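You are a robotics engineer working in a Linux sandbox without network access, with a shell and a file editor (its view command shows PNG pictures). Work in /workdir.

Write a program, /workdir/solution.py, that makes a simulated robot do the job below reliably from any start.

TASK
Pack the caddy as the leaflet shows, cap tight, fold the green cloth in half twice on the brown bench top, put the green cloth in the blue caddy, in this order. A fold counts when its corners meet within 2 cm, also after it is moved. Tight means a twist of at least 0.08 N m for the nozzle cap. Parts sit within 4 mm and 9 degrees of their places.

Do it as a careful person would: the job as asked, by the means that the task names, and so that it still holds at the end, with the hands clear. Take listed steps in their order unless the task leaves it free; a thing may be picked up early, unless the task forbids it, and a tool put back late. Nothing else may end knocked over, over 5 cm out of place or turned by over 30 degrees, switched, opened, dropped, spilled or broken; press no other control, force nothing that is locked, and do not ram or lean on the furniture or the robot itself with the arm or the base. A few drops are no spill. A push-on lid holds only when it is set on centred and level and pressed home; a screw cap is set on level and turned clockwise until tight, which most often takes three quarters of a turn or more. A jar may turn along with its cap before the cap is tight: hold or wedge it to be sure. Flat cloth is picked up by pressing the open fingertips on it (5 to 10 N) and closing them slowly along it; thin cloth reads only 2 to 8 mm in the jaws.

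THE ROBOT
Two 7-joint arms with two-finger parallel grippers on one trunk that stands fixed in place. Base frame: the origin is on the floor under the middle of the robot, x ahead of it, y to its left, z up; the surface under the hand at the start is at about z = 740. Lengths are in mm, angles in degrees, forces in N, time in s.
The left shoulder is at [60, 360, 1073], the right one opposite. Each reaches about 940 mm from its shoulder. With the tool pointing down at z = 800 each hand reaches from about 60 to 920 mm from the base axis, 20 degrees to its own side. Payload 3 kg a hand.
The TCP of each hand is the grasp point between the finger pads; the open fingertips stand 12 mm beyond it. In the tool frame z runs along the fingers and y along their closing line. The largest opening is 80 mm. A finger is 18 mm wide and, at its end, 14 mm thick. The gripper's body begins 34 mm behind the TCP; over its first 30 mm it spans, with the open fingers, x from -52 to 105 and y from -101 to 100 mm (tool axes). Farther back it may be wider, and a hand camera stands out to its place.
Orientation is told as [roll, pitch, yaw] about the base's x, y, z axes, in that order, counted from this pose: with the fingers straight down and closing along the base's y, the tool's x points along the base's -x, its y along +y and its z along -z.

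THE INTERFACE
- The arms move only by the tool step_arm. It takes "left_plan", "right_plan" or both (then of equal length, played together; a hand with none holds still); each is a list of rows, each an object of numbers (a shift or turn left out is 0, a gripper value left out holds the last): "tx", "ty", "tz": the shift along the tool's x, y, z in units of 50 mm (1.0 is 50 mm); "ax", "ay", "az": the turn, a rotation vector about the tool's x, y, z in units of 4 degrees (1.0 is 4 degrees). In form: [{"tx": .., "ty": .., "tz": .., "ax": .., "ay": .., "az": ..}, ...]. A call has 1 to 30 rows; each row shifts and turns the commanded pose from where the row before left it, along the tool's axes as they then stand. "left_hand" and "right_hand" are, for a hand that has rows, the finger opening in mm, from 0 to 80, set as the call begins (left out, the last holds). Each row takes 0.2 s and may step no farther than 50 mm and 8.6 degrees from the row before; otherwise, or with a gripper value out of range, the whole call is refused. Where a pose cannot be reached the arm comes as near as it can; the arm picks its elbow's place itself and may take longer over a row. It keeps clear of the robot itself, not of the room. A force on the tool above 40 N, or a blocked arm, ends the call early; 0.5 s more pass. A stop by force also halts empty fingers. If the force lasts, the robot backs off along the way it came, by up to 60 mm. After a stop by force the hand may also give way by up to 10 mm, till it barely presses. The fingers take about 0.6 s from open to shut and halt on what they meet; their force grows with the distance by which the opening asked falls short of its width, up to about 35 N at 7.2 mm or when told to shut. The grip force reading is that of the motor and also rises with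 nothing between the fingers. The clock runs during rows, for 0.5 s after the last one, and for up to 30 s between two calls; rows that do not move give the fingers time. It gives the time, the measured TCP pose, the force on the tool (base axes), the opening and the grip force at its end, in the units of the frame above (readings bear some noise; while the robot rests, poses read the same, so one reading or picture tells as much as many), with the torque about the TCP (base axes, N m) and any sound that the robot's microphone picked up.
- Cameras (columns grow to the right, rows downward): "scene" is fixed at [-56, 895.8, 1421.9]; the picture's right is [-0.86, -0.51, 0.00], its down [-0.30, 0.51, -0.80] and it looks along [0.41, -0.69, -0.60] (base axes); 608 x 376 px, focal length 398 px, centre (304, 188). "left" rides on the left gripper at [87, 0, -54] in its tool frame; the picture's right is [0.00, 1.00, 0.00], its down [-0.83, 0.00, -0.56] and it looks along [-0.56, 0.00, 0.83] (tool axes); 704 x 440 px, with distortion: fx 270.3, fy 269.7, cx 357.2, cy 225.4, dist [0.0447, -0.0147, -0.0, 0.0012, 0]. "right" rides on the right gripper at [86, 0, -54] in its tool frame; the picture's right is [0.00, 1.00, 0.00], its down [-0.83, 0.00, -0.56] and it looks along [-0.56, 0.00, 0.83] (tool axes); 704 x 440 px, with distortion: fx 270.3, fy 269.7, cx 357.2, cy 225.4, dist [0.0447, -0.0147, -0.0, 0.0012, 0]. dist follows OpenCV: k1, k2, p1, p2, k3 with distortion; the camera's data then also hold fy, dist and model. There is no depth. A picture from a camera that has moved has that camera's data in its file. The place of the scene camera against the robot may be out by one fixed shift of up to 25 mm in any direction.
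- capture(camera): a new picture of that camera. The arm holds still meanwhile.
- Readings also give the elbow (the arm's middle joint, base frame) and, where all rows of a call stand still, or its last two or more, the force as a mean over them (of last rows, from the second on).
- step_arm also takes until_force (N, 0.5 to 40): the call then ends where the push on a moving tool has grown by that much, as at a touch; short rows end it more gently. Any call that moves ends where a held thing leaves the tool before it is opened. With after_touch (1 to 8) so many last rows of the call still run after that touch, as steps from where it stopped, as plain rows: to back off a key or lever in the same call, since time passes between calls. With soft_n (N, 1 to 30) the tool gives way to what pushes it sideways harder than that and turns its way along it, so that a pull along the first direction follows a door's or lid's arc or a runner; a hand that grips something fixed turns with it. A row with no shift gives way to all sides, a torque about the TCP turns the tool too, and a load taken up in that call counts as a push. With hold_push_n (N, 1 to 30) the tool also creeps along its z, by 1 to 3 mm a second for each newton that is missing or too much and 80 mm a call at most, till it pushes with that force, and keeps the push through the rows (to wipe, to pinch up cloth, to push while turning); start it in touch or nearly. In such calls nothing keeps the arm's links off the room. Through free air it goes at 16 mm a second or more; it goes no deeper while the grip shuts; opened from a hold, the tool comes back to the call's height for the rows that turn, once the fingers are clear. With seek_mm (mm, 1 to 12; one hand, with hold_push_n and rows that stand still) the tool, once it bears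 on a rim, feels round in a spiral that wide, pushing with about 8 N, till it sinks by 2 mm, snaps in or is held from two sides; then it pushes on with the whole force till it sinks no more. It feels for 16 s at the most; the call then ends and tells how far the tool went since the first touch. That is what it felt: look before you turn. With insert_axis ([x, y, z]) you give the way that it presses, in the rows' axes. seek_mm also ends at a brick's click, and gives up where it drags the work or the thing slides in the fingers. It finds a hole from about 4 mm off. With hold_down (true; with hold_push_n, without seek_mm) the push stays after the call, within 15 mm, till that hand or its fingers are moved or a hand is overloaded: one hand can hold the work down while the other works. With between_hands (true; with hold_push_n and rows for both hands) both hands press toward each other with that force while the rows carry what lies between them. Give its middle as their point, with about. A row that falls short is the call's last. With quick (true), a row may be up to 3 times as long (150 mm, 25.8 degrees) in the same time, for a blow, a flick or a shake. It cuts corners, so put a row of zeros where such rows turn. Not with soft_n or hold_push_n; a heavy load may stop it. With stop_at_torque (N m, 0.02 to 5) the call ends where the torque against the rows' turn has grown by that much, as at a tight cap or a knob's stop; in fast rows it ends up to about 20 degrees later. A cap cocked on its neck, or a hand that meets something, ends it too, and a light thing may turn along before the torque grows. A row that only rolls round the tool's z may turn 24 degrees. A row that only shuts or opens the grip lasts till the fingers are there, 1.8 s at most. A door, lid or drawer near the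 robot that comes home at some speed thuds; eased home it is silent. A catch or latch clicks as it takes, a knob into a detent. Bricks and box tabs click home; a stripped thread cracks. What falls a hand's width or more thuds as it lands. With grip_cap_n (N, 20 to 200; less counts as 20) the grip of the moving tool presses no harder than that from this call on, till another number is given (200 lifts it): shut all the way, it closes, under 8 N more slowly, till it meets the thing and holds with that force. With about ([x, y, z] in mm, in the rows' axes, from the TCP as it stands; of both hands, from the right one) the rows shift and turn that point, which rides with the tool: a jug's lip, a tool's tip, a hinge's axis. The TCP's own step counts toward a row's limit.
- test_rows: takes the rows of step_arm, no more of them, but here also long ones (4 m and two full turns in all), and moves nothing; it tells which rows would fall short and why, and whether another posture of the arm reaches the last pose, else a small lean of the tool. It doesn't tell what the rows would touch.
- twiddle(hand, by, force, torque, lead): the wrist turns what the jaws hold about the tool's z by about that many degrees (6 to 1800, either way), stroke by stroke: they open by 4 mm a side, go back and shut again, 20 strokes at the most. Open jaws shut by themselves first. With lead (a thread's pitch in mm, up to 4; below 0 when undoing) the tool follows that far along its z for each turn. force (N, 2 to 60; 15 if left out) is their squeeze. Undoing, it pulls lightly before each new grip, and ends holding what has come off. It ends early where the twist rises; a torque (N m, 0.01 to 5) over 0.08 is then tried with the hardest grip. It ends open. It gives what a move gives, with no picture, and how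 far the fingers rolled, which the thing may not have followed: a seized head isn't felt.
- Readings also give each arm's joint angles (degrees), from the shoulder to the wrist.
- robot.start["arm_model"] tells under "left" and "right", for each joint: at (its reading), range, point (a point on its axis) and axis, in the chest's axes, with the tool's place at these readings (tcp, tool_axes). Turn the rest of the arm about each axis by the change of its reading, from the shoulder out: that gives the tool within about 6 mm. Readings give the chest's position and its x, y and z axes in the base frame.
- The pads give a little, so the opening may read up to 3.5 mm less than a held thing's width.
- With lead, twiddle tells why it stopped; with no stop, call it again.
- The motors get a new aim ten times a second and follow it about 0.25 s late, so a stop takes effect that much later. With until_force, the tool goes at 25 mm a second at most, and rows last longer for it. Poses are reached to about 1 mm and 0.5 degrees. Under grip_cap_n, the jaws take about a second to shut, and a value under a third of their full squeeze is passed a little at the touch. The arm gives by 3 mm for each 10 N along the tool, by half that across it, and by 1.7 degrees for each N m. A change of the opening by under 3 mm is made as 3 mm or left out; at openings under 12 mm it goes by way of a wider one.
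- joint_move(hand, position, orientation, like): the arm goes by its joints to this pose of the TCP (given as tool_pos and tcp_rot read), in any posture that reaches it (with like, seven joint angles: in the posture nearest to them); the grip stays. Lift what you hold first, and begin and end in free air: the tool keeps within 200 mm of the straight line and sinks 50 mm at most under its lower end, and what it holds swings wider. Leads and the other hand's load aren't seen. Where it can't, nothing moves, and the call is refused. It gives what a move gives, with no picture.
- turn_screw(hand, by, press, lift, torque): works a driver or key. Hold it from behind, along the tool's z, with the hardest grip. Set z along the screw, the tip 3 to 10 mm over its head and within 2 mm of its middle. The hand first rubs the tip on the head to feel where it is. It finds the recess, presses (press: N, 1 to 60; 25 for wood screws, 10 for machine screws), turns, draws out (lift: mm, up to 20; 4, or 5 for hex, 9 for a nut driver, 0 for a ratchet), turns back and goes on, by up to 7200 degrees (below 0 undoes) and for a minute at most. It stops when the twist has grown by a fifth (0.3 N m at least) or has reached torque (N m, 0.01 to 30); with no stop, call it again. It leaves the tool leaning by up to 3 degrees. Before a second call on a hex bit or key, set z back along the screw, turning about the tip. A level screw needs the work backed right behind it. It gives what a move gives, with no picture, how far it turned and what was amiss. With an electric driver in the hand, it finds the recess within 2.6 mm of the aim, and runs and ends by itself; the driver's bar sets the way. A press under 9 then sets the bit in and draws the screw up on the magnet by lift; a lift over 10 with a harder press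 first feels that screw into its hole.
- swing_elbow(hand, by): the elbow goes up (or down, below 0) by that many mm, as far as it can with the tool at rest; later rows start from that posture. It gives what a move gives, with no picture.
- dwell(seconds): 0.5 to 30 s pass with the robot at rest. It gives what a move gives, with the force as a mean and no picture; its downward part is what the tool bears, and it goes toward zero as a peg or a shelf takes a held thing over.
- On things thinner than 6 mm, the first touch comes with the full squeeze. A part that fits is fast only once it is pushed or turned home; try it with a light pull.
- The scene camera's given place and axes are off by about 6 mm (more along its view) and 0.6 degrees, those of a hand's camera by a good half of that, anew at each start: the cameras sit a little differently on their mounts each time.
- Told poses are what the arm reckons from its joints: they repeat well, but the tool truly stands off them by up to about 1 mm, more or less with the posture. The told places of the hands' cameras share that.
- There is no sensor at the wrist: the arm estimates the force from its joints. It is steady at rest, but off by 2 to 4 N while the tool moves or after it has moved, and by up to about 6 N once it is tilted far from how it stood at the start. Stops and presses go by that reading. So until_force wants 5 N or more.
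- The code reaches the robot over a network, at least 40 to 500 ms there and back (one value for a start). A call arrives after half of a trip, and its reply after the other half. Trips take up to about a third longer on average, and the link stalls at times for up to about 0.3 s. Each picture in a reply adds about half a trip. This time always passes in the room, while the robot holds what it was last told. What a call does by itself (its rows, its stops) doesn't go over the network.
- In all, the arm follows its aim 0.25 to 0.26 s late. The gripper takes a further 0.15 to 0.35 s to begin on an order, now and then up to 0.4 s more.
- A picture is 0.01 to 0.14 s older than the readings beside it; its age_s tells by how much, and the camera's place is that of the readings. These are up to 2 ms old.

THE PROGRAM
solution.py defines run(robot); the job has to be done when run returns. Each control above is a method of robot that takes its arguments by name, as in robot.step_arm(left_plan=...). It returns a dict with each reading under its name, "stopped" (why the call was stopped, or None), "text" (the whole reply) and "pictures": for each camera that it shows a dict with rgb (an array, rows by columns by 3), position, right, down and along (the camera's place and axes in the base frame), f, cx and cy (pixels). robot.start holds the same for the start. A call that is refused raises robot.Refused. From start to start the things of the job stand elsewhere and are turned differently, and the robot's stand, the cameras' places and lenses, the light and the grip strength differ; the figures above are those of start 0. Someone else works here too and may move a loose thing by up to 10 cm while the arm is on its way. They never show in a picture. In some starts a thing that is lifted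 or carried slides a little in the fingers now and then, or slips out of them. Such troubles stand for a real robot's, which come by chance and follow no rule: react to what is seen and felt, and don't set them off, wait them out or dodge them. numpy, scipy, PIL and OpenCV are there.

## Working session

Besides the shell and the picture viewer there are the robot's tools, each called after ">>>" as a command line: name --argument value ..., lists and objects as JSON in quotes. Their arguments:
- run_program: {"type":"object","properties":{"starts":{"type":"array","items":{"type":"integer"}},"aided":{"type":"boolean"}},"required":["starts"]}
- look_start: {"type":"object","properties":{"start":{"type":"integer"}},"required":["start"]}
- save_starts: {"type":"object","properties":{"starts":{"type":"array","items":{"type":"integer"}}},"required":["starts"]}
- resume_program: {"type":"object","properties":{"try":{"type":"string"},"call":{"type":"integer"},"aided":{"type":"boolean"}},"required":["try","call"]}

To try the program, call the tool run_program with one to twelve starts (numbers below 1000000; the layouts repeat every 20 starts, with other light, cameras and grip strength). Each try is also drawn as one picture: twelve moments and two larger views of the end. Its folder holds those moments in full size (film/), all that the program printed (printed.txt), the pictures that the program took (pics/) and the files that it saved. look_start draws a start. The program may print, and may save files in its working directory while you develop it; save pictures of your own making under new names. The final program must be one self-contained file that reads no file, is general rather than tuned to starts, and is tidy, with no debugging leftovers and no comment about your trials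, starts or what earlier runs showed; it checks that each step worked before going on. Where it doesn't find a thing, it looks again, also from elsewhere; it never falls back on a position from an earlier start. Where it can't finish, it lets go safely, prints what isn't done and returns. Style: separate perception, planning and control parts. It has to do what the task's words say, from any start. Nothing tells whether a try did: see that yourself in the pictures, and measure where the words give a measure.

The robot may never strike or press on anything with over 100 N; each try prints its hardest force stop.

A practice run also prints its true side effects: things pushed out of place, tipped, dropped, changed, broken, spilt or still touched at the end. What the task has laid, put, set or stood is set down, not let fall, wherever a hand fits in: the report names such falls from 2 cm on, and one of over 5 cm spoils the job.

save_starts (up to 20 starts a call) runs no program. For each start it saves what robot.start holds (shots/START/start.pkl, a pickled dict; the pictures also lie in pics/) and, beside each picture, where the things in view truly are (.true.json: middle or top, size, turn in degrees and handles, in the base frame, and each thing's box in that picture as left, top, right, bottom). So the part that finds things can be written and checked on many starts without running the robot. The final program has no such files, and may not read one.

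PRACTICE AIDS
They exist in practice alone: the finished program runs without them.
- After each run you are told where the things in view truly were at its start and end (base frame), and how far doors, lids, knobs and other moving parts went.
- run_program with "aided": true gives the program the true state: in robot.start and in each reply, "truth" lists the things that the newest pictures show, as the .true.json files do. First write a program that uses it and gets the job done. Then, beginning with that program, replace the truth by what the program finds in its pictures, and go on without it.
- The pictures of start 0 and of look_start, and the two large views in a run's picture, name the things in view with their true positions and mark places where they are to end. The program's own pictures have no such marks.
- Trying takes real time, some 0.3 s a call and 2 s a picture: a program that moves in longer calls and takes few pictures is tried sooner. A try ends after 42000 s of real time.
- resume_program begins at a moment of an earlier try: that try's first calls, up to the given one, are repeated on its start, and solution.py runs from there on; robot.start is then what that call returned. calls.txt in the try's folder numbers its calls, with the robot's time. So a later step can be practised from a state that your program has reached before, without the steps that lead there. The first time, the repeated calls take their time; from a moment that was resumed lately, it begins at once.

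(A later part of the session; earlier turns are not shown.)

```bash
cd /workdir; sed -n 1,160p src/c_perception.py; cat src/a_geometry.py
```

```text
# ======================================================================================
# Perception
# ======================================================================================

BENCH_CHROMA = (0.21, 0.13)
COLOURS = {"red": ((0.62, 0.0), (1.7, 0.35), 0.15), "orange": ((0.49, 0.47), (0.73, 0.96), 0.08),
           "yellow": ((0.25, 0.72), (0.37, 1.8), 0.11), "wood": ((0.11, 0.17), (0.52, 0.73), 0.05),
           "white": ((-0.02, -0.02), (0.15, 0.19), 0.04), "bench": ((-0.04, -0.05), (0.4, 0.3), 0.045)}


class View:
    """A picture from a hand's camera, and the bodies (shape, pose) that block part of it."""

    def __init__(self, picture, mount, tool, opening):
        self.rgb, self.tool = picture["rgb"].astype(np.float32), tool
        self.told = Pose(picture["position"], np.array([picture[k] for k in ("right", "down", "along")]).T)
        self.pose = self.told @ mount
        self.focal = vec(picture["f"], picture.get("fy", picture["f"]))
        self.centre = vec(picture["cx"], picture["cy"]) - 0.5
        self.lens = np.array(picture.get("dist", np.zeros(5)), float)
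        self.blockers, self.maps = [(finger_shape(round(opening)), tool)], {}
        levels = np.log(cv2.GaussianBlur(self.rgb, (0, 0), 0.8) + 6)
        self.chroma = levels[..., :2] - levels[..., 1:]
        self.glare = np.clip((self.rgb[..., 0] - 235) / 60, 0, 0.3)

    def mounted(self, mount):
        view = copy.copy(self)
        view.pose = self.told @ mount
        return view

    def among(self, bodies, fingers=True):
        view = copy.copy(self)
        view.blockers = self.blockers * fingers + list(bodies)
        return view

    def pixels(self, points, pose=None):
        local = (pose or self.pose).inverse() @ points
        depth = np.maximum(local[..., 2], 1e-3)
        x, y = (np.clip(local[..., k] / depth, -1.6, 1.6) for k in (0, 1))
        k1, k2, p1, p2, k3 = self.lens
        r = x * x + y * y
        gain = 1 + r * (k1 + r * (k2 + r * k3))
        bent = [x * gain + 2 * p1 * x * y + p2 * (r + 2 * x * x), y * gain + 2 * p2 * x * y + p1 * (r + 2 * y * y)]
        return np.stack(bent, -1) * self.focal + self.centre

    def on_level(self, pixels, z):
        """Where the sight lines of the pixels meet the height z."""
        pixels = np.asarray(pixels, float)
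        plain = cv2.undistortPoints(((pixels - self.centre) / self.focal).reshape(-1, 1, 2), np.eye(3), self.lens)
        rays = np.c_[plain[:, 0], np.ones(len(plain))] @ self.pose.R.T
        points = self.pose.p + rays * ((z - self.pose.p[2]) / np.minimum(rays[:, 2:], -1e-3))
        return points.reshape(pixels.shape[:-1] + (3,))

    def within(self, pixels, margin=3):
        return ((pixels >= margin) & (pixels <= np.array(self.rgb.shape[1::-1]) - 1 - margin)).all(-1)

    def sample(self, pixels, image=None):
        """Values of the picture, or of a map of it, at a table of pixels."""
        image = self.rgb if image is None else image
        return cv2.remap(image, pixels.astype(np.float32), None, cv2.INTER_LINEAR, borderMode=cv2.BORDER_REPLICATE)

    def tint(self, colour):
        """A map of how well the pixels agree with a colour; overexposed red may be redder than it shows."""
        if colour not in self.maps:
            start, end, width = map(np.float32, COLOURS[colour])
            offset, span = self.chroma - start, end - start
            offset[..., 0] += np.clip(-offset[..., 0], 0, self.glare) * (self.chroma[..., 1] > 0.3)
            offset -= np.clip(offset @ span / (span @ span), 0, 1)[..., None] * span
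            self.maps[colour] = np.exp(-(offset ** 2).sum(2) / (2 * width ** 2))
        return self.maps[colour]

    def edge_map(self, radius):
        """For eight directions, maps of where a lone edge of that direction lies within the radius."""
        if radius not in self.maps:
            levels = np.log(cv2.GaussianBlur(self.rgb, (0, 0), 0.9) + 20)
            gx, gy = (cv2.Sobel(levels, cv2.CV_32F, *order) / 8 for order in ((1, 0), (0, 1)))
            across = np.array([norm(gy * np.cos(a) - gx * np.sin(a), axis=2) for a in np.arange(8) * np.pi / 8])
            edges = np.clip(across / 0.05 - 0.4, 0, 1) * (across > 0.9 * across.max(0))
            disc = cv2.getStructuringElement(cv2.MORPH_ELLIPSE, (2 * radius + 1,) * 2)
            edges = np.array([cv2.GaussianBlur(cv2.dilate(np.float32(e), disc), (0, 0), radius) for e in edges])
            self.maps[radius] = np.float16(edges - edges.mean(0))
        return self.maps[radius]

    def shows(self, points):
        seen = self.within(self.pixels(points))
        for shape, pose in self.blockers:
            if seen.any():
                into = pose.inverse()
                seen[seen] = ~shape.hides(into @ points[seen], into @ self.pose.p, depth=-1)
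        return seen


Match = namedtuple("Match", "points targets normals weights found")


def match_edges(view, shape, pose, reach):
    """For each visible edge sample of the shape, the likeliest edge in the picture within reach pixels."""
    edges = shape.visible_edges(pose.inverse() @ view.pose.p)
    seen = view.shows(pose @ edges.points)
    points, tangents, weights = edges.points[seen], edges.tangents[seen], edges.weights[seen]
    if not len(points):
        return Match(points, np.zeros((0, 2)), np.zeros((0, 2)), weights, weights)
    spots = view.pixels(pose @ points)
    along = view.pixels(pose @ (points + tangents)) - spots
    weights = weights * np.minimum(norm(along, axis=1), 1)
    along = unit(along)
    normals = along[:, ::-1] * [1, -1]
    offsets = np.arange(-reach - 1.5, reach + 1.6, 0.5)
    lines = spots[:, None] + offsets[:, None] * normals[:, None]
    colours = np.mean([view.sample(lines + along[:, None] * k) for k in (-1.5, -0.5, 0.5, 1.5)], axis=0)
    slope = norm(colours[:, 4:] + colours[:, 3:-1] - colours[:, 1:-3] - colours[:, :-4], axis=2) / 2
    left, middle, right = slope[:, :-2], slope[:, 1:-1], slope[:, 2:]
    offsets = offsets[3:-3]
    merit = (middle >= left) * (middle > right) * middle * np.exp(-0.7 * (offsets / reach) ** 2)
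    row, best = np.arange(len(points)), merit.argmax(1)
    left, middle, right = left[row, best], middle[row, best], right[row, best]
    offset = offsets[best] + np.clip(0.25 * (right - left) / np.maximum(2 * middle - left - right, 1e-3), -0.3, 0.3)
    level = norm(colours.mean(1), axis=1)
    found = np.clip((merit[row, best] / (level * 0.05 + 3) - 0.6) / 1.4, 0, 1)
    return Match(points, spots + offset[:, None] * normals, normals, weights, found)


def misses(view, match, pose, camera=None):
    return ((view.pixels(pose @ match.points, camera) - match.targets) * match.normals).sum(1)


def fit(sights, spread, reaches, mounted=None):
    """Parameters x, of the given prior spread, for which each sight (view, shape, posed(x)) fits the picture's edges.

    With mounted(x), the camera's offset on its mount is fitted too. Also gives the share of edges found.
    """
    x, spread = np.zeros(len(spread)), np.array(spread, float)

    def residuals(x):
        return np.concatenate([misses(view, match, posed(x), mounted and view.told @ mounted(x))
                               for (view, _, posed), match in zip(sights, matches)])

    for reach in reaches:
        for view, _, _ in sights if mounted else ():
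            view.pose = view.told @ mounted(x)
        matches = [match_edges(view, shape, posed(x), reach) for view, shape, posed in sights]
        weights, found = (np.concatenate([getattr(m, name) for m in matches]) for name in ("weights", "found"))
        error = residuals(x)
        slopes = np.stack([(residuals(x + step) - error) / 0.01 for step in np.eye(len(x)) * 0.01], 1)
        step = np.zeros(len(x))
        for scale in (reach, reach / 2, reach / 3, reach / 4):
            trust = weights * found / (1 + ((error + slopes @ step) / scale) ** 2) ** 2
            step = -np.linalg.solve(slopes.T * trust @ slopes + np.diag(spread ** -2),
                                    slopes.T * trust @ error + x / spread ** 2)
        x = x + step
    hits = weights * found * np.exp(-(residuals(x) / 1.2) ** 2)
    return x, hits.sum() / (weights.sum() + 3)


def best_fit(results):
    """Of results that end in a quality, the best one."""
    return max(results, key=lambda result: result[-1], default=(None, 0))


"""Pack the caddy as the leaflet shows, fold the green cloth in half twice and lay it in the caddy.

Parts: geometry, models, perception, planning, control, and the job itself.
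Lengths are in mm, angles in degrees, places in the base frame.
"""
import contextlib
import copy
import functools
import itertools
from collections import namedtuple

import cv2
import numpy as np
from scipy.spatial import ConvexHull, cKDTree
from scipy.spatial.transform import Rotation

# ======================================================================================
# Geometry
# ======================================================================================

X, Y, UP = np.eye(3)
TOOL_DOWN = np.diag([-1.0, 1.0, -1.0])
norm = np.linalg.norm


def vec(*values):
    return np.array(values, float)


def unit(v):
    return v / np.maximum(norm(v, axis=-1, keepdims=True), 1e-9)


def flat(v):
    return np.asarray(v, float) * [1, 1, 0]


def heading(v):
    return np.degrees(np.arctan2(v[1], v[0]))


def direction(angle):
    return vec(np.cos(np.radians(angle)), np.sin(np.radians(angle)), 0)


def wrap(angle, period=360):
    return (angle + period / 2) % period - period / 2


def rotation(vector):
    """Matrix of a rotation vector given in degrees."""
    return cv2.Rodrigues(np.radians(np.asarray(vector, float)))[0]


def rotation_vector(matrix):
    return np.degrees(cv2.Rodrigues(matrix)[0].ravel())


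def turn(axis, angle):
    return rotation(unit(axis) * angle)


def blend(first, second, share):
    return first @ rotation(rotation_vector(first.T @ second) * share)


def tool_axes(yaw, tilt=0):
    """Fingers down at this yaw; a positive tilt leans the wrist toward the camera's side."""
    return turn(UP, yaw) @ TOOL_DOWN @ turn(Y, -tilt)


class Pose:
    """A place p and axes R (as columns). `a @ b` chains two poses or carries points."""

    def __init__(self, p=(0, 0, 0), R=np.eye(3)):
        self.p, self.R = np.array(p, float), R

    def __matmul__(self, other):
        if isinstance(other, Pose):
            return Pose(self.p + self.R @ other.p, self.R @ other.R)
        return self.p + np.asarray(other, float) @ self.R.T

    def __add__(self, shift):
        return Pose(self.p + shift, self.R)

    def inverse(self):
        return Pose(-self.p @ self.R, self.R.T)

    def back(self, distance):
        return self + self.R[:, 2] * -distance

    def at_height(self, z):
        return self + UP * (z - self.p[2])

    def toward(self, other, share):
        return Pose(self.p + (other.p - self.p) * share, blend(self.R, other.R, share))

    def steps_to(self, other, length, angle):
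        """Poses up to the other one, no more than this length and angle apart."""
        count = max(norm(other.p - self.p) / length, norm(rotation_vector(self.R.T @ other.R)) / angle, 1)
        count = int(np.ceil(count))
        return [self.toward(other, k / count) for k in range(1, count + 1)]
```

```bash
cd /workdir; cat src/f_packing.py src/c_sight.py
```

```text
# ======================================================================================
# The job: packing
# ======================================================================================

HAND = "right"
TIGHT = 0.14
MOST_SURVEYS, MOST_STEPS = 16, 40
OVERVIEWS = ((500, -150), (400, -50), (620, -250), (550, 50), (450, -350))
SURVEY = (((-110, -170, 320), 0, (-50, -170, 20)), ((-20, 20, 320), -45, (60, -120, 20)),
          ((170, -170, 330), 90, (170, -170, 20)), ((20, -380, 300), 80, (50, -200, 20)))
SECOND_SURVEY = (((-80, 120, 340), 0, (0, 120, 0)), ((150, 60, 340), 45, (200, 100, 0)),
                 ((-60, -330, 320), 0, (30, -330, 0)), ((200, -330, 330), 90, (230, -280, 0)))
SPOTS = ((0, 0), (55, 0), (-55, 0), (0, 45), (0, -45))
CORNER_SPOTS = ((85, 70), (-85, 70), (0, 75), (85, 0), (-85, 0))
SOCKET_DEPTH, NECK_DEPTH = INSERT_TOP - FLOOR, BOTTLE.height - CAP_SEAT - CAP_LOOSE
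PECKS = sorted(((1.5 * (i + j % 2 / 2), 1.3 * j) for i in range(-4, 5) for j in range(-2, 3)),
               key=lambda peck: np.hypot(peck[0], 1.15 * peck[1]))


class Packer:
    """Puts the parts into the caddy in the leaflet's order, and screws the cap tight."""

    def __init__(self, body, scene):
        self.body, self.scene = body, scene
        self.held, self.tight, self.failed = None, False, []

    def undone(self):
        return [name for name in PARTS if not self.scene.seated(name) or (name == "cap" and not self.tight)]

    def overview(self):
        for x, y in OVERVIEWS:
            view = self.body.look_from(HAND, vec(x, y, 1230), 0, vec(x - 70, y, BENCH))
            caddy, quality = find_caddy(view)
            if quality > 0.6:
                return view, caddy
        raise Trouble("the caddy is not to be seen")

    def survey(self, count):
        """Looks at the caddy and the bench beside it from several sides, anew each time, and finds what stands there."""
        body, scene, change = self.body, self.scene, direction(137 * count) * min(count, 2) * 20
        body.grip([HAND], 80, rest=0)
        view, caddy = self.overview()
        views = [view]
        for stations in (SURVEY, SECOND_SURVEY):
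            views += [body.look_from(HAND, caddy.p + eye + change, yaw, caddy.p + target) for eye, yaw, target in stations]
            mount, seen, quality = calibrate(views, caddy, scene.bodies("caddy", "leaflet"))
            if quality < 0.45:
                raise Trouble("the caddy is not where it was")
            body.mounts[HAND] = mount
            scene.shift_caddy(seen)
            finder = Finder(scene, [view.mounted(body.mounts[HAND]) for view in views])
            finder.fixture("rack")
            missing = [name for name in ("leaflet", *sorted(PARTS, key=lambda name: name != "cap"))
                       if not (finder.part if name in PARTS else finder.fixture)(name)]
            if not missing:
                scene.clutter = finder.clutter()
                self.tight &= scene.seated("cap")
                return
        raise Trouble(f"the {missing[0]} is not to be seen")

    def planner(self, name, *without, scene=None):
        body, scene = self.body, scene or self.scene
        obstacles = Obstacles(scene.clouds(name, *without), scene.poses["caddy"])
        return PartPlanner(body.arms[HAND], body.joints(HAND), body.aim[HAND], obstacles, PARTS[name], self.failed)

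    def later(self, name):
        """A planner for the time when the part's turn has come."""
        scene = copy.deepcopy(self.scene)
        for other in itertools.takewhile(lambda other: other != name, PARTS):
            scene.poses[other] = scene.seat(other)
        return self.planner(name, scene=scene)

    def asides(self, name, offsets):
        scene = self.scene
        spots = [scene.poses["caddy"] @ (COMPARTMENT + (x, y, 0)) for x, y in offsets]
        return self.planner(name).aside(scene.poses[name], spots, scene.seat(name), self.later(name))

    def sight(self, name, frame):
        """The part's frame as the hand's camera sees it now; it must be about where it was."""
        scene, part = self.scene, PARTS[name]
        scene.poses[name], view = frame, self.body.look(HAND)
        seen, quality = best_fit(scene.refit(name, view, reaches=reaches) for reaches in ((4, 3, 2), (10, 6, 3, 2)))
        if quality < 0.5:
            others = [scene.refit(name, view, shift, (8, 5, 3, 2)) for shift in grid((-10, 11), (-10, 11), 5)]
            seen, quality = best_fit([(seen, quality)] + [(pose, merit - 0.1) for pose, merit in others])
        if quality < 0.35 or norm(seen @ part.middle - frame @ part.middle) > 12:
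            raise Trouble(f"the {name} is not where it was")
        scene.poses[name] = seen
        return seen

    def take(self, name, transfers):
        """Picks the part up by the best transfer that the arm enters, and gives that transfer."""
        body = self.body
        if not transfers:
            raise Trouble(f"the hand finds no way to take the {name}")
        transfer = transfers[body.enter_any(HAND, [transfer.route for transfer in transfers])]
        grasp, pick = transfer.grasp, transfer.pick
        body.go(HAND, *way_in(pick.tool)[:2], opening=pick.opening, length=30)
        frame = self.sight(name, pick.frame)
        self.failed.append(pick.tool)
        touched = body.go(HAND, (frame @ grasp.pose).back(35), length=6, until_force=12)
        if not touched:
            frame = self.sight(name, frame)
            tool = body.exactly(HAND, frame @ grasp.pose)
            touched = body.go(HAND, tool.back(28), tool, length=6, until_force=12)
        if touched:
            raise Trouble(f"the hand met something on its way to the {name}")
        body.grip([HAND], 0, rest=3)
        if not grasp.width - 6 < body.opening(HAND) < grasp.width + 3:
            body.grip([HAND], pick.opening)
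            raise Trouble(f"the fingers did not close on the {name}")
        del self.scene.poses[name]
        self.held = name, pick._replace(frame=frame), grasp
        body.go(HAND, tool + UP * 30, length=8)
        body.go(HAND, aloft(tool, load_of(PARTS[name], grasp)), length=25)
        self.failed.pop()
        return transfer

    def watch_grasp(self, earlier):
        """Sees how the held part sits in the fingers; gives the picture and the grasp."""
        view, (name, origin, grasp) = self.body.look(HAND), self.held
        if self.body.opening(HAND) < grasp.width / 2:
            raise Slipped(f"the {name} has left the fingers")
        grasp = refine_grasp(view, PARTS[name], grasp, earlier)
        self.held = name, origin, grasp
        return view.among([(PARTS[name].shape, view.tool @ grasp.pose.inverse())]), grasp

    def bring(self, place):
        """Carries the held part over a place; gives a picture from there and the grasp."""
        start, (name, _, grasp) = self.body.aim[HAND], self.held
        self.body.go(HAND, aloft(place.tool, load_of(PARTS[name], grasp)) + UP * 10, length=35)
        return self.watch_grasp(start)

    def follow_caddy(self, view):
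        """Sights the caddy, if enough of it is in the picture; it must be about where it was."""
        if match_edges(view.among(self.scene.bodies("caddy")), CADDY, self.scene.poses["caddy"], 2).weights.sum() > 120:
            seen, quality = self.scene.refit("caddy", view)
            if quality < 0.45:
                raise Trouble("the caddy is not where it was")
            self.scene.shift_caddy(seen)

    def let_go(self, name, frame, opening):
        """Leaves the part in this frame and takes the hand away; gives a picture taken on the way."""
        body = self.body
        body.grip([HAND], opening)
        self.held, self.scene.poses[name], tool = None, frame, body.aim[HAND]
        if name == "cap" and self.cap_on_neck():
            # The ribbed cap can cling to a pad; rocking the open hand sheds it.
            body.go(HAND, tool @ Pose(R=turn(Y, 28 if tool.R[2, 0] < 0.25 else -28)), tool, angle=5)
        out = way_out(tool)
        body.go(HAND, out[0], length=12)
        view = body.look(HAND)
        body.withdraw(HAND, *out[1:])
        return view

    def set_down(self, place, in_caddy=False):
        view, grasp = self.bring(place)
        if in_caddy:
            self.follow_caddy(view)
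        tool = place.frame @ grasp.pose
        self.body.go(HAND, tool + UP * 30, length=25)
        self.body.go(HAND, tool + UP * 5, length=4, until_force=6)
        self.body.go(HAND, tool + UP * -1, length=1.5, until_force=6)
        self.let_go(self.held[0], place.frame, place.opening)

    def set_aside(self, name, transfers):
        self.set_down(self.take(name, transfers).place, in_caddy=True)

    def seat_in_sight(self, name, view):
        """The frame in which the part is to be let go, by this picture."""
        scene = self.scene
        self.follow_caddy(view)
        if name != "cap":
            return scene.seat(name)
        bottle, quality = scene.refit("bottle", view, spread=(1.2, 1.2, 0.1, 0.1, 0.1, 1))
        if quality < 0.35:
            raise Trouble("the bottle is not where it was")
        return scene.seat(name) + flat(bottle.p - scene.poses["bottle"].p) + UP * CAP_LOOSE

    def push_in(self, tool, depth, tries):
        """Lowers the held part into a hole of this depth, pecking about where it meets the rim. True once it is in."""
        body, closing = self.body, tool.R[:, 1]
        for across, along in PECKS[:tries]:
            aim = tool + np.cross(closing, UP) * across + closing * along
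            body.go(HAND, body.exactly(HAND, aim + UP * (depth + 5)), length=6)
            aim = body.exactly(HAND, aim)
            body.go(HAND, aim + UP * (depth - 9), length=1.4, until_force=6)
            if 5 < body.pose(HAND).p[2] - tool.p[2] < depth - 5:
                body.go(HAND, aim + UP * 0.3, length=2.5, until_force=8)
            if body.pose(HAND).p[2] - tool.p[2] < depth * 0.63:
                return True
            body.go(HAND, body.aim[HAND].at_height(tool.p[2] + depth + 7), length=6)
        return False

    def insert(self, name, transfers):
        """Puts the part into its socket, or the cap on the bottle's neck."""
        body, place = self.body, self.take(name, transfers).place
        twin, depth = self.scene.seat(name).inverse() @ place.frame, NECK_DEPTH if name == "cap" else SOCKET_DEPTH
        view, grasp = self.bring(place)
        self.follow_caddy(view)
        frame = self.scene.seat(name) @ twin
        for tries in (7, 13, 31):
            body.go(HAND, frame @ grasp.pose + UP * (depth + 26), length=25)
            view, grasp = self.watch_grasp(view.tool)
            frame = self.seat_in_sight(name, view) @ twin
            if self.push_in(frame @ grasp.pose, depth, tries):
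                return self.check_seat(name, self.let_go(name, frame, place.opening))
        raise Trouble(f"the {name} does not go in")

    def check_seat(self, name, view):
        if self.scene.refit(name, view, spread=(1, 1, 0.7, 1, 1, 2))[1] < 0.4:
            raise Trouble(f"the {name} does not show in its seat")

    def cap_on_neck(self):
        offset = self.scene.seat("cap").inverse() @ self.scene.poses["cap"]
        return norm(offset.p) < CAP_LOOSE + 4 and offset.R[2, 2] > 0.99

    def tighten(self):
        """Takes the cap from above, and turns it till it is tight and down on the neck."""
        body, scene = self.body, self.scene
        tool = Pose(scene.poses["cap"].p + UP * 15, tool_axes(0))
        body.reach(HAND, hub(tool))
        body.go(HAND, tool.back(STAND_OFF), opening=44, length=30)
        cap = self.sight("cap", scene.poses["cap"])
        tool = body.exactly(HAND, tool + flat(cap.p - tool.p))
        if body.go(HAND, tool.back(35), tool, length=6, until_force=12):
            raise Trouble("the hand met something on its way to the cap")
        body.call("twiddle", [HAND], hand=HAND, by=1040, force=15, torque=TIGHT, lead=3)
        self.tight = "rose to the torque" in body.reading["text"]
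        self.check_seat("cap", self.let_go("cap", scene.seat("cap"), 46))

    def boxed_in(self, name, *without):
        return not self.planner(name, *without).any_picks(self.scene.poses[name])[0]

    def bottle_would_hamper_cap(self):
        now, then = (planner.any_picks(self.scene.poses["cap"])[1] for planner in (self.planner("cap"), self.later("cap")))
        return then == np.inf or then > now + 5

    def make_room(self, name):
        """Sets aside a loose part that stands in the way of the hand."""
        loose = [other for other in self.undone() if other != name]
        blockers = [other for other in loose if not self.boxed_in(name, other)]
        for pair in itertools.combinations(loose, 2):
            blockers = blockers or (() if self.boxed_in(name, *pair) else pair)
        for other in blockers:
            transfers = self.asides(other, CORNER_SPOTS)
            if transfers:
                return self.set_aside(other, transfers)
        raise Trouble(f"the hand finds no way to take the {name}")

    def step(self, name):
        """Does the next thing that is needed to get the part into its seat."""
        if name == "cap" and self.cap_on_neck():
            return self.tighten()
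        early = name == "bottle" and self.bottle_would_hamper_cap()
        name = "cap" if early else name
        if self.boxed_in(name):
            return self.make_room(name)
        transfers = [] if early else self.planner(name).direct(self.scene.poses[name], self.scene.seat(name))
        if not transfers or transfers[0].cost > 30:
            others = self.asides(name, SPOTS)
            if others and (not transfers or others[0].cost + 15 < transfers[0].cost):
                return self.set_aside(name, others)
        self.insert(name, transfers)

    def recover(self, trouble):
        """Puts back what is still held, and takes the hand into free air."""
        body = self.body
        if self.held and not isinstance(trouble, Slipped) and body.opening(HAND) > 2:
            with contextlib.suppress(Trouble):
                name, origin, grasp = self.held
                body.withdraw(HAND, aloft(body.aim[HAND], load_of(PARTS[name], grasp)))
                if name != "cap" and self.scene.freedom(name, origin.frame) is SLOTTED:
                    tool = origin.frame @ self.bring(origin)[1].pose
                    body.go(HAND, tool + UP * 50, length=25)
                    self.push_in(tool, RACK_TOP - RACK_FLOOR, 31)
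                    self.let_go(name, origin.frame, origin.opening)
                else:
                    self.set_down(origin)
        if self.held:
            self.held = None
            body.grip([HAND], min(body.opening(HAND) + 12, 80))
        if aloft(body.aim[HAND]).p[2] > body.aim[HAND].p[2]:
            body.withdraw(HAND, *way_out(body.aim[HAND]))

    def run(self):
        """True once a survey shows every part in its seat."""
        self.body.park("left")
        steps = 0
        for count in range(MOST_SURVEYS):
            try:
                self.survey(count)
                if not self.undone():
                    return True
                while self.undone():
                    steps += 1
                    if steps > MOST_STEPS:
                        return False
                    self.step(self.undone()[0])
            except Trouble as trouble:
                print("Packing:", trouble)
                with contextlib.suppress(Trouble):
                    self.recover(trouble)
        return False


Bench = namedtuple("Bench", "near left")


def around(mask, distance):
    return cv2.distanceTransform(np.uint8(~mask), cv2.DIST_L2, 5) <= distance


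def closed(mask, radius):
    return ~around(~around(mask, radius), radius)


class TopView:
    """Pictures of the bench redrawn as seen from straight above, one cell a millimetre, x down and y across."""

    ORIGIN, SIZE = vec(130, -420, 0), (960, 1220)

    def __init__(self, views, level=BENCH + 2):
        points = np.stack(np.meshgrid(*map(np.arange, self.SIZE), [level], indexing="ij"), -1)[:, :, 0] + self.ORIGIN
        total, count = 0, 0
        for view in views:
            clear = np.ones(view.rgb.shape[:2], np.uint8)
            for shape, pose in view.blockers:
                for solid in shape.solids:
                    cv2.fillConvexPoly(clear, cv2.convexHull(np.int32(view.pixels(pose @ solid.corners))), 0)
            pixels = view.pixels(points)
            seen = view.within(pixels) & (view.sample(pixels, cv2.erode(clear, np.ones((9, 9)))) > 0)
            total = total + seen[..., None] * view.sample(pixels, np.dstack([view.chroma, view.rgb[..., 1]]))
            count = count + seen
        self.eye, self.seen, self.x = views[0].pose.p, count > 0, points[..., 0]
        self.redness, self.yellowness, self.brightness = np.moveaxis(total / np.maximum(count, 1)[..., None], 2, 0)
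        self.greenness = (self.yellowness - self.redness) / 2
        green = (self.greenness > 0.22) & (self.yellowness > 0.09) & (self.redness < -0.12)
        _, labels, stats, middles = cv2.connectedComponentsWithStats(np.uint8(green))
        areas = stats[:, cv2.CC_STAT_AREA]
        self.green = green & ((areas > 15) & (areas < 8000))[labels]
        self.squares = middles[(areas > 250) & (areas < 2500)]

    def cloth_outline(self, bench):
        """Points round the patch with the most green squares, and which of them lie where the sight ends."""
        checked = closed(self.green, 9)
        stripes = checked & ~around(self.green, 3) & self.seen
        if stripes.sum() < 300:
            raise Trouble("the cloth is not to be seen")
        redness, yellowness, brightness = (np.median(values[stripes])
                                           for values in (self.redness, self.yellowness, self.brightness))
        on_brown = (self.redness < redness + 0.15) & (self.yellowness > yellowness - 0.13)
        over_floor = self.greenness > (yellowness - redness) / 2 - 0.045
        pale = np.where(self.x > bench.near + 3, on_brown, over_floor) & around(self.green, 20) & self.seen
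        pale &= self.brightness > 0.5 * brightness
        mask = cv2.morphologyEx(np.uint8(checked | pale), cv2.MORPH_OPEN, np.ones((3, 3))) > 0
        contour = max(cv2.findContours(np.uint8(closed(mask, 10)), cv2.RETR_EXTERNAL, cv2.CHAIN_APPROX_NONE)[0],
                      key=lambda line: sum(cv2.pointPolygonTest(line, tuple(p), False) > 0 for p in self.squares))
        y, x = contour[:, 0].T
        return np.c_[x, y, 0 * x] + self.ORIGIN, around(~self.seen, 3)[x, y]

    def agrees(self, earlier, place, slack, bench):
        """Whether the green squares on the bench round a place lie where they lay in an earlier view."""
        x, y = np.maximum((place - self.ORIGIN)[:2].astype(int) - 150, 0)
        masks = self.green & earlier.seen & (self.x > bench.near), around(earlier.green, slack)
        now, before = (mask[x:x + 300, y:y + 300] for mask in masks)
        return now.sum() > 400 and before[now].mean() > 0.9

    def bench(self, caddy):
        """The x of the brown top's near edge and the y of its left edge."""
        def last_brown(redness, seen):
            profile = np.array([np.percentile(line[shown], 80) if shown.sum() > 60 else np.nan
                                for line, shown in zip(redness, seen)])
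            drops = np.nan_to_num(profile[:-6] - profile[6:])
            if drops.max() < 0.07:
                raise Trouble("the bench's edge is not to be seen")
            return drops.argmax() + 3

        x, y = (caddy.p - self.ORIGIN)[:2].astype(int)
        maps = cv2.GaussianBlur(self.redness, (0, 0), 1.5), ~around(~self.seen, 6) & ~around(self.green, 22)
        edge = x - last_brown(*(values[x::-1, y + 170:y + 600] for values in maps))
        left = y + 400 + last_brown(*(values[edge + 10:x + 350, y + 400:].T for values in maps))
        return Bench(*self.ORIGIN[:2] + (edge, left))


def corner(outline, first, second):
    """The corner of an outline toward two directions, by the sides that meet there."""
    a, b = outline @ first, outline @ second
    tip = np.argmax(a + b)
    sides = [np.append(along[(np.abs(along[tip] - along) < 16) & (np.abs(across[tip] - across - 19) < 14)], along[tip])
             for along, across in ((a, b), (b, a))]
    return first * np.percentile(sides[0], 65) + second * np.percentile(sides[1], 65)


class Cloth:
    """The cloth as a four-cornered patch.

    Its long side runs along `ahead`. corners[end, side]: 1 is the end ahead and the side to the left, -1 the other.
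    """

    def __init__(self, top, outline, ahead, bench):
        _, size, angle = cv2.minAreaRect(np.float32(outline[:, :2]))
        along = max([direction(angle + 90 * k) for k in range(4) if size[k % 2] > max(size) - 55], key=ahead.dot)
        self.top, self.corners = top, {}
        for end, side in itertools.product((-1, 1), repeat=2):
            point = corner(outline, along * end, np.cross(UP, along) * side)
            droop = DROOP * max(bench.near - point[0], 0)
            point = point + flat(point - top.eye) * droop / (top.eye[2] - BENCH)
            self.corners[end, side] = point - X * droop * DROOP / 2
        self.overhang = bench.near - min(point[0] for point in self.corners.values())
        length, width = (sum(key[k] * point for key, point in self.corners.items()) / 2 for k in (0, 1))
        self.centre, self.size = sum(self.corners.values()) / 4, vec(norm(length), norm(width))
        self.ahead = unit(length + np.cross(width, UP))
        self.fullness = cv2.contourArea(np.float32(outline[:, :2])) / self.size.prod()

    def unroll(self, end, lengths):
        """An end that hangs down is seen short: its corners are set by the usual lengths of the sides."""
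        for side, length in zip((-1, 1), lengths):
            reach = self.corners[end, side] - self.corners[-end, side]
            self.corners[end, side] = self.corners[end, side] + unit(reach) * np.clip(length - norm(reach), -3, 30)
        self.centre = sum(self.corners.values()) / 4

    def measures(self, size):
        return (np.abs(self.size - size) < 35).all() and 0.82 < self.fullness < 1.15

    def middle_of(self, end):
        return (self.corners[end, -1] + self.corners[end, 1]) / 2
```

```bash
cd /workdir; cat src/d_planning.py; cat src/e_control.py
```

```text
# ======================================================================================
# Planning
# ======================================================================================

HANDS = ("right", "left")
WRIST = 207.0
CRUISE = 1050.0
PARKING = {"right": (480, -280, CRUISE), "left": (480, 680, CRUISE)}
BENCH_CLUTTER = 165.0
EASY_POSTURE, EASY_RANGE = vec(0, 20, 0, 110, 0, 75, -45), vec(60, 70, 65, 70, 130, 75, 150)

Route = namedtuple("Route", "cost way joints bones by_rows")


def stacked(ways, length=30, angle=8):
    """Ways of equally many poses, cut into equally many short steps: places, axes, and the poses' steps."""
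    p = np.array([[pose.p for pose in way] for way in ways])
    R = np.array([[pose.R for pose in way] for way in ways])
    places, axes, marks = [p[:, 0]], [R[:, 0]], [0]
    for k in range(1, p.shape[1]):
        shift = p[:, k] - p[:, k - 1]
        twist = Rotation.from_matrix(R[:, k - 1].transpose(0, 2, 1) @ R[:, k]).as_rotvec()
        count = int(max(norm(shift, axis=1).max() / length, np.degrees(norm(twist, axis=1).max()) / angle)) + 1
        for share in np.arange(1, count + 1) / count:
            places.append(p[:, k - 1] + shift * share)
            axes.append(R[:, k - 1] @ Rotation.from_rotvec(twist * share).as_matrix())
        marks.append(len(places) - 1)
    return np.array(places), np.array(axes), marks


class Arm:
    """An arm's kinematics, for many postures at a time."""

    def __init__(self, start, hand):
        model = start["arm_model"][hand]
        chest = Pose(start["chest position"], np.array(start["chest axes"]).T)
        self.at = np.array(model["at"])
        self.low, self.high = np.array(model["range"]).T
        self.points, self.axes = chest @ model["point"], unit(np.array(model["axis"])) @ chest.R.T
        self.tool = chest @ Pose(model["tcp"], np.array(model["tool_axes"]).T)
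        self.shoulder = self.points[1]
        self.cross = np.array([np.cross(np.eye(3), axis) for axis in self.axes])

    def chain(self, joints):
        """The tool's places and axes, and the joints' points and axes."""
        angle = np.radians(joints - self.at).T[..., None, None]
        turns = np.eye(3) + np.sin(angle) * self.cross[:, None] + (1 - np.cos(angle)) * (self.cross @ self.cross)[:, None]
        R, shift, points, axes = np.broadcast_to(np.eye(3), turns[0].shape), 0, [], []
        for point, axis, one in zip(self.points, self.axes, turns):
            points.append(R @ point + shift)
            axes.append(R @ axis)
            R = R @ one
            shift = points[-1] - R @ point
        return R @ self.tool.p + shift, R @ self.tool.R, np.stack(points, 1), np.stack(axes, 1)

    def correction(self, joints, p, R, free, damping=1e-4):
        """The least change of the free joints toward the poses, and how far off they are."""
        place, frame, points, axes = self.chain(joints)
        twist = np.cross(frame, R, axis=1).sum(2) / 2
        past = np.einsum("nij,nij->n", frame, R) < 1
        twist[past] = unit(twist[past] + 1e-6)
        error = np.hstack([(p - place) / 500, twist])
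        slopes = np.concatenate([np.cross(axes, place[:, None] - points) / 500, axes], 2) * free[..., None]
        pull = np.linalg.solve(slopes.transpose(0, 2, 1) @ slopes + damping * np.eye(6), error[..., None])
        return np.degrees((slopes @ pull)[..., 0]), np.abs(error).max(1)

    def postures(self, p, R):
        """Various postures that reach each of the poses, and the pose that each belongs to."""
        seeds = np.array([(-0.7 * swing, 25, swing, 125, roll, 50, 0)
                          for swing in (0, -20, 20, -40, 40, -65, 65) for roll in (0, 110, -110)], float)
        owner = np.repeat(np.arange(len(p)), len(seeds))
        p, R, joints = p[owner], R[owner], np.tile(seeds, (len(p), 1))
        joints[:, 0] += heading((p - WRIST * R[..., 2] - self.shoulder).T)
        joints[:, 6] = wrap(heading(np.einsum("nij,ni->jn", self.chain(joints)[1], R[..., 0])) + 45) - 45
        free = np.tile(np.arange(7) != 2, (len(p), 1))
        for _ in range(16):
            change, error = self.correction(joints, p, R, free, 5e-4)
            change *= 30 / np.maximum(np.abs(change).max(1, keepdims=True), 30)
            joints = np.clip(joints + change, self.low, self.high)
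        good = error < 2e-3
        keep = np.unique(np.c_[owner, (joints / 8).round()][good], axis=0, return_index=True)[1]
        return joints[good][keep], owner[good][keep]

    def bones(self, joints):
        """Points along the arm's middle line, from its foot to the hand."""
        place, frame, points, _ = self.chain(joints)
        knots = [points[:, 0] - UP * 300, points[:, 0], points[:, 3], points[:, 4]]
        line = [a + (b - a) * share for a, b in zip(knots, knots[1:]) for share in (0, 0.25, 0.5, 0.75)]
        return np.stack(line + [points[:, 4], place - frame[..., 2] * WRIST, place - frame[..., 2] * 140], 1)

    def follow(self, joints, places, axes):
        """How the joints go when rows lead the tool through the poses, and how awkward that is."""
        path, stuck, lost = [], 0, False
        for p, R in zip(places, axes):
            free = np.ones(joints.shape, bool)
            for k in range(4):
                if k < 3 or not free.all():
                    change, error = self.correction(joints, p, R, free)
                    free &= (joints + change > self.low) & (joints + change < self.high)
                    joints = np.clip(joints + change, self.low, self.high)
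            camera = np.abs(p + R @ vec(100, 0, -68)) - np.abs(self.shoulder)
            lost = lost | (error > 6e-3) | (norm(camera[:, :2], axis=1) < 116)
            stuck = stuck + ~free.all(1)
            path.append(joints)
        path = np.array(path)
        margin = np.minimum(np.minimum(path - self.low, self.high - path).min((0, 2)), 25)
        speed = np.abs(np.diff(path, axis=0, prepend=path[:1])).max((0, 2))
        elbow = self.chain(path[::3].reshape(-1, 7))[2][:, 3, 2].reshape(-1, len(joints)).min(0)
        twisted = np.maximum(np.abs(path - EASY_POSTURE) - EASY_RANGE, 0).sum(2).max(0)
        cost = (twisted / 4 + 2 * stuck + 2 * np.maximum(12 - margin, 0) + 0.2 * (25 - margin) + 0.7 * np.maximum(speed - 15, 0)
                + np.maximum(1200 - elbow, 0) / 15 + np.maximum(50 - path[..., 3].min(0), 0) / 2)
        return path, np.where(lost, np.inf, cost)

    def routes(self, ways, now, tool, by_rows_only=False):
        """For each way, the postures to go it in, best first; entered by rows from the present one, or by joints."""
        if not ways:
            return []
        places, axes, marks = stacked(ways)
        lead = stacked([[tool, way[0]] for way in ways])
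        path, entry = self.follow(np.tile(now, (len(ways), 1)), *lead[:2])
        either_way = [np.trace(tool.R.T @ way[0].R) < -0.97 for way in ways]
        joints, owner, entry = path[-1], np.arange(len(ways)), np.where(either_way, np.inf, entry / 4)
        if not by_rows_only:
            others, owners = self.postures(places[0], axes[0])
            joints, owner = np.vstack([joints, others]), np.concatenate([owner, owners])
            entry = np.concatenate([entry, 2 + np.abs(others[:, 2]) / 30 + np.abs(others - now).max(1) / 100])
        path, cost = self.follow(joints, places[:, owner], axes[:, owner])
        cost, found = cost + entry, [[] for _ in ways]
        for k in np.argsort(cost)[:np.isfinite(cost).sum()]:
            if len(found[owner[k]]) < 8:
                bones = self.bones(path[marks, k])
                found[owner[k]].append(Route(cost[k], ways[owner[k]], joints[k], bones, k < len(ways)))
        return found

    def strain(self, pose):
        """A quick guess at how awkward a pose is for the arm."""
        reach = pose.back(WRIST).p - self.shoulder
        return max(380 - norm(reach), norm(reach) - 720, 0) / 10


class Obstacles:
    """Points on everything that the hand and arm must keep off."""

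    def __init__(self, clouds, caddy):
        self.points, self.into_caddy = np.vstack(clouds), caddy.inverse()
        self.tree = cKDTree(self.points)

    def gap(self, shape, pose, floor=True):
        """The room between a shape and the obstacles, counted up to 20 mm; a level top may be all but touched."""
        gap, into = 20.0, pose.inverse()
        for solid in shape.solids:
            corners = pose @ solid.corners
            low, high = corners.min(0) - gap, corners.max(0) + gap
            near = self.points[self.points[:, 2] > low[2] + (gap - 0.7) * (solid.colour == "pad")]
            gap = solid.distance(into @ near[((near > low) & (near < high)).all(1)]).min(initial=gap)
            if floor:
                x, y, z = (self.into_caddy @ corners).T
                height = (z - FLOOR * ((np.abs(x) < 125) & (np.abs(y) < 142))).min()
                gap = min(gap, height + 7 if height > 0.3 else -1)
            if gap < 0:
                break
        return gap

    def least_gap(self, shape, poses):
        """The least room over the poses, leaving the bench aside."""
        gap = 20.0
        for pose in poses:
            if gap >= 0 and self.tree.query(pose @ shape.points, distance_upper_bound=40)[0].min() < 40:
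                gap = min(gap, self.gap(shape, pose, floor=False))
        return gap

    def arm_gap(self, bones):
        points = bones[:, 8:14].reshape(-1, 3)
        return min(self.tree.query(points)[0].min(), points[:, 2].min() - BENCH) - 65


def crowding(gap):
    return np.inf if gap < 2 else max(11 - gap, 0) ** 2 / 8


Stance = namedtuple("Stance", "cost frame tool opening")
Transfer = namedtuple("Transfer", "cost grasp pick place route")

STAND_OFF = 70
DEAD_END = 120


def by_cost(options):
    return sorted(options, key=lambda option: option.cost)


def hub(pose):
    """Free air from which to begin a way."""
    wrist = pose.back(WRIST).p
    return pose.at_height(CRUISE) + X * (np.clip(wrist[0], 450, 580) - wrist[0])


def aloft(tool, load=None):
    """The tool raised till it, and the points of its load, clear all that stands on the bench."""
    points = hand_shape(80).corners if load is None else np.vstack([hand_shape(80).corners, load])
    return tool + UP * max(BENCH + BENCH_CLUTTER - (tool @ points)[:, 2].min(), 0)


def way_in(tool):
    return [aloft(tool.back(STAND_OFF)), tool.back(STAND_OFF), tool]


def way_out(tool):
    return [tool.back(45), aloft(tool.back(45)), hub(tool.back(45))]


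def load_of(part, grasp):
    return grasp.pose.inverse() @ part.shape.corners


class PartPlanner:
    """Finds how one arm can take a part from one place to another."""

    def __init__(self, arm, joints, tool, obstacles, part, failed=()):
        self.arm, self.joints, self.tool, self.obstacles, self.part = arm, joints, tool, obstacles, part
        self.failed = failed

    def stance(self, frame, grasp, slacks):
        """The hand at a grasp of the part in this frame, opened by the best of the slacks; None without room."""
        tool = frame @ grasp.pose
        if tool.R[2, 2] > 0.1 or self.arm.strain(tool) > 20:
            return None
        best, lean = None, np.degrees(np.arccos(min(-tool.R[2, 2], 1)))
        shunned = sum(len(tool.steps_to(pose, 25, 25)) == 1 for pose in self.failed)
        for k, slack in enumerate(slacks):
            opening, gap = round(grasp.width + slack), 20
            for pose in (tool, tool.back(22), tool.back(45), tool + UP * 28):
                gap = min(gap, self.obstacles.gap(hand_shape(opening), pose)) if gap >= 2 else gap
            cost = self.arm.strain(tool) + lean / 12 + 10 * abs(tool.R[2, 1]) + crowding(gap) + 3 * k + 12 * shunned
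            if cost < (best.cost if best else np.inf):
                best = Stance(cost, frame, tool, opening)
            if gap > 7:
                break
        return best

    def stances(self, frame, grasps, slacks):
        """By grasp, the stances in which the hand has room and its closing line is as level as can be."""
        found, frames = {}, [frame @ twin for twin in self.part.twins]
        for grasp in grasps:
            slants = np.abs([each.R[2] @ grasp.pose.R[:, 1] for each in frames])
            level = itertools.compress(frames, slants < min(slants.min() + 0.08, 0.45))
            found[grasp] = [stance for each in level if (stance := self.stance(each, grasp, slacks))]
        return {grasp: stances for grasp, stances in found.items() if stances}

    def picks(self, rest, grasps):
        return self.stances(rest, grasps, (18, 8))

    def places(self, goal, grasps):
        return self.stances(goal, grasps, (9,))

    def any_picks(self, rest):
        """The best picks, makeshifts among them, and the cost of the very best."""
        picks = self.picks(rest, self.part.grasps + self.part.makeshifts)
        costs = {grasp: grasp.cost + by_cost(stances)[0].cost for grasp, stances in picks.items()}
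        return {grasp: picks[grasp] for grasp in sorted(costs, key=costs.get)[:16]}, min(costs.values(), default=np.inf)

    @staticmethod
    def pairs(picks, places):
        found = []
        for grasp in places:
            for pick, place in itertools.product(picks.get(grasp, ()), places[grasp]):
                swing = norm(rotation_vector(pick.tool.R.T @ place.tool.R))
                found.append(Transfer(grasp.cost + pick.cost + place.cost + swing / 60, grasp, pick, place, None))
        return by_cost(found)

    def way(self, transfer):
        pick, place, load = transfer.pick.tool, transfer.place.tool, load_of(self.part, transfer.grasp)
        before = way_in(pick)
        return [hub(before[0])] + before + [aloft(pick, load), aloft(place, load), place] + way_out(place)

    def routed(self, transfers, batch=40, batches=5):
        """Those of the transfers that the arm can do, best first."""
        found = []
        for first in range(0, min(len(transfers), batch * batches), batch):
            some = transfers[first:first + batch]
            for transfer, routes in zip(some, self.arm.routes([self.way(t) for t in some], self.joints, self.tool)):
                route = next((route for route in routes if self.obstacles.arm_gap(route.bones) > 0), None)
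                if route:
                    found.append(transfer._replace(cost=transfer.cost + route.cost, route=route))
            if found and min(transfer.cost for transfer in found) < some[-1].cost + 10:
                break
        return by_cost(found)

    def rests_at(self, spot):
        """The ways in which the part can lie at a spot with room all round."""
        stops = [Pose(spot, turn(UP, yaw)) @ rest for rest in self.part.rests for yaw in self.part.yaws(rest, 30)]
        return [stop for stop in stops if self.obstacles.gap(self.part.shape, stop + UP * 4) > 7]

    def direct(self, rest, goal):
        picks = self.picks(rest, self.part.grasps)
        return self.routed(self.pairs(picks, self.places(goal, picks)))

    def aside(self, rest, spots, goal, later):
        """Transfers to a free spot from where a later planner best takes the part to its goal; costs count both."""
        picks, places = self.any_picks(rest)[0], later.places(goal, self.part.grasps)
        options, found = [], []
        for spot in spots:
            for stop in self.rests_at(spot):
                firsts = self.pairs(picks, self.places(stop, picks))[:6]
                if firsts:
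                    onward = self.pairs(later.picks(stop, places), places)
                    options.append((firsts[0].cost + (onward[0].cost if onward else DEAD_END), firsts, onward))
            if sum(guess < 35 for guess, _, _ in options) > 8:
                break
        for guess, firsts, onward in sorted(options, key=lambda option: option[0])[:30]:
            if len(found) > 3 and found[0].cost < guess + 8:
                break
            firsts = self.routed(firsts)
            onward = later.routed(onward, batches=1) if firsts else []
            extra = onward[0].cost if onward else DEAD_END
            found = by_cost(found + [first._replace(cost=first.cost + extra) for first in firsts])
        return found


def viewpoint(arm, eye, yaw, target):
    """The tool pose that puts the hand's camera as near to the eye as is comfortable, with the target in sight."""
    eye = np.array(eye, float)
    for _ in range(4):
        slant = np.degrees(np.arctan2((target - eye) @ direction(yaw), eye[2] - target[2]))
        tool = Pose(eye, tool_axes(yaw, np.clip(slant - 25, -34, 25))) @ Pose(-CAMERA)
        reach = flat(tool.back(WRIST).p - arm.shoulder)
        shift = unit(reach) * (np.clip(norm(reach), 350, 660) - norm(reach))
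        eye += shift
    return tool + shift

# ======================================================================================
# Control
# ======================================================================================


class Trouble(Exception):
    """A step went wrong; it may be tried again."""


class Slipped(Trouble):
    """The held thing has left the fingers."""


class OutOfReach(Trouble):
    """The arm came only near to a pose."""


class Body:
    """The robot's arms and cameras, driven by poses."""

    def __init__(self, robot):
        self.robot, self.reading = robot, robot.start
        self.arms = {hand: Arm(robot.start, hand) for hand in HANDS}
        self.mounts = {hand: Pose() for hand in HANDS}
        self.aim = {hand: self.pose(hand) for hand in HANDS}

    def pose(self, hand):
        angles = Rotation.from_euler("xyz", self.reading[hand + "_tcp_rot"], degrees=True)
        return Pose(self.reading[hand + "_tool_pos"], angles.as_matrix() @ TOOL_DOWN)

    def joints(self, hand):
        return np.array(self.reading[hand + "_joint angles"], float)

    def opening(self, hand):
        return self.reading[hand + "_grip_width"]

    def look(self, hand):
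        picture = self.robot.capture(camera=hand)["pictures"][hand]
        return View(picture, self.mounts[hand], self.pose(hand), self.opening(hand))

    def call(self, control, hands, **arguments):
        """Uses a control that leaves the hands wherever it ends."""
        try:
            self.reading = getattr(self.robot, control)(**arguments)
        except self.robot.Refused as refusal:
            raise Trouble(f"{control} was refused: {refusal}")
        self.aim.update({hand: self.pose(hand) for hand in hands})

    def rows(self, ways, length, angle):
        """Equally many rows for each hand, through the poses of its way."""
        here, rows = {hand: self.aim[hand] for hand in ways}, {hand: [] for hand in ways}
        for poses in zip(*ways.values()):
            count = max(len(here[hand].steps_to(pose, length, angle)) for hand, pose in zip(ways, poses))
            for hand, pose in zip(ways, poses):
                stops = [here[hand].toward(pose, k / count) for k in range(count + 1)]
                for step in (a.inverse() @ b for a, b in zip(stops, stops[1:])):
                    numbers = [*step.p / 50, *rotation_vector(step.R) / 4]
                    rows[hand].append(dict(zip(("tx", "ty", "tz", "ax", "ay", "az"), map(float, numbers))))
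                here[hand] = pose
        return rows

    def move(self, ways, length=45, angle=8, opening=None, rest=0, **options):
        """Leads the hands through their ways together. True if that ended early at the touch asked for."""
        rows = {hand: plan + [{}] * rest for hand, plan in self.rows(ways, length, angle).items()}
        if opening is not None:
            options.update({hand + "_hand": float(opening) for hand in ways})
        for first in range(0, len(next(iter(rows.values()))), 30):
            self.call("step_arm", ways, **{hand + "_plan": rows[hand][first:first + 30] for hand in ways}, **options)
            stopped = self.reading["stopped"]
            if stopped and "left the tool" in stopped:
                raise Slipped("the held thing left the fingers")
            if stopped and "until_force" in options and ("as was asked" in stopped or "its limit" in stopped):
                return True
            if stopped:
                raise Trouble(stopped)
            if "out of reach" in self.reading["text"]:
                raise OutOfReach("a pose was out of reach")
        for hand, way in ways.items():
            if "hold_push_n" not in options and norm(self.aim[hand].p - way[-1].p) < 8:
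                self.aim[hand] = way[-1]
        return False

    def go(self, hand, *poses, **options):
        return self.move({hand: poses}, **options)

    def exactly(self, hand, pose):
        """The aim under which the hand, which stands a little off its aim, comes to the pose."""
        now, aim = self.pose(hand), self.aim[hand]
        return Pose(pose.p + aim.p - now.p, aim.R @ now.R.T @ pose.R)

    def settle(self, hands):
        """Takes the places of hands that rest in free air as their aims, from which long ways have let them drift."""
        self.aim.update({hand: Pose(self.pose(hand).p, self.aim[hand].R) for hand in hands})

    def grip(self, hands, opening, rest=2, **options):
        """Sets the fingers. A jolt as they meet a thing stops the call, so it is given once more."""
        try:
            self.move({hand: [self.aim[hand]] for hand in hands}, opening=opening, rest=rest, **options)
        except Trouble:
            self.move({hand: [self.aim[hand]] for hand in hands}, opening=opening, rest=rest, **options)

    def withdraw(self, hand, *poses):
        """Goes through the poses into free air, as far as the arm can."""
        for pose in poses:
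            with contextlib.suppress(OutOfReach):
                self.go(hand, pose, length=30)

    def enter(self, hand, route):
        """Takes the hand from free air to the first pose of a route, in the route's posture."""
        first = route.way[0]
        if route.by_rows:
            try:
                self.go(hand, first)
            except OutOfReach:
                if norm(self.aim[hand].p - first.p) > 30:
                    raise
            return
        self.withdraw(hand, hub(self.aim[hand]))
        angles = Rotation.from_matrix(first.R @ TOOL_DOWN).as_euler("xyz", degrees=True)
        self.call("joint_move", [hand], hand=hand, position=first.p.tolist(), orientation=angles.tolist(),
                  like=route.joints.tolist())

    def enter_any(self, hand, routes):
        """Enters the first of the routes that the robot takes, and gives its index."""
        for k, route in enumerate(routes[:6]):
            try:
                self.enter(hand, route if k == 0 else route._replace(by_rows=False))
                return k
            except Trouble:
                continue
        raise Trouble("the arm found no way there")

    def reach(self, hand, pose):
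        """From free air to another pose in free air."""
        arm, state = self.arms[hand], (self.joints(hand), self.aim[hand])
        routes = arm.routes([[pose]], *state, by_rows_only=True)[0]
        if not routes or routes[0].cost > 3:
            routes = arm.routes([[hub(pose), pose]], *state)[0]
        if len(routes[self.enter_any(hand, routes)].way) > 1:
            self.go(hand, pose)

    def look_from(self, hand, eye, yaw, target):
        self.reach(hand, viewpoint(self.arms[hand], eye, yaw, target))
        return self.look(hand)

    def park(self, hand):
        pose = Pose(PARKING[hand], tool_axes(0))
        if len(self.aim[hand].steps_to(pose, 20, 10)) > 1:
            self.reach(hand, pose)
```

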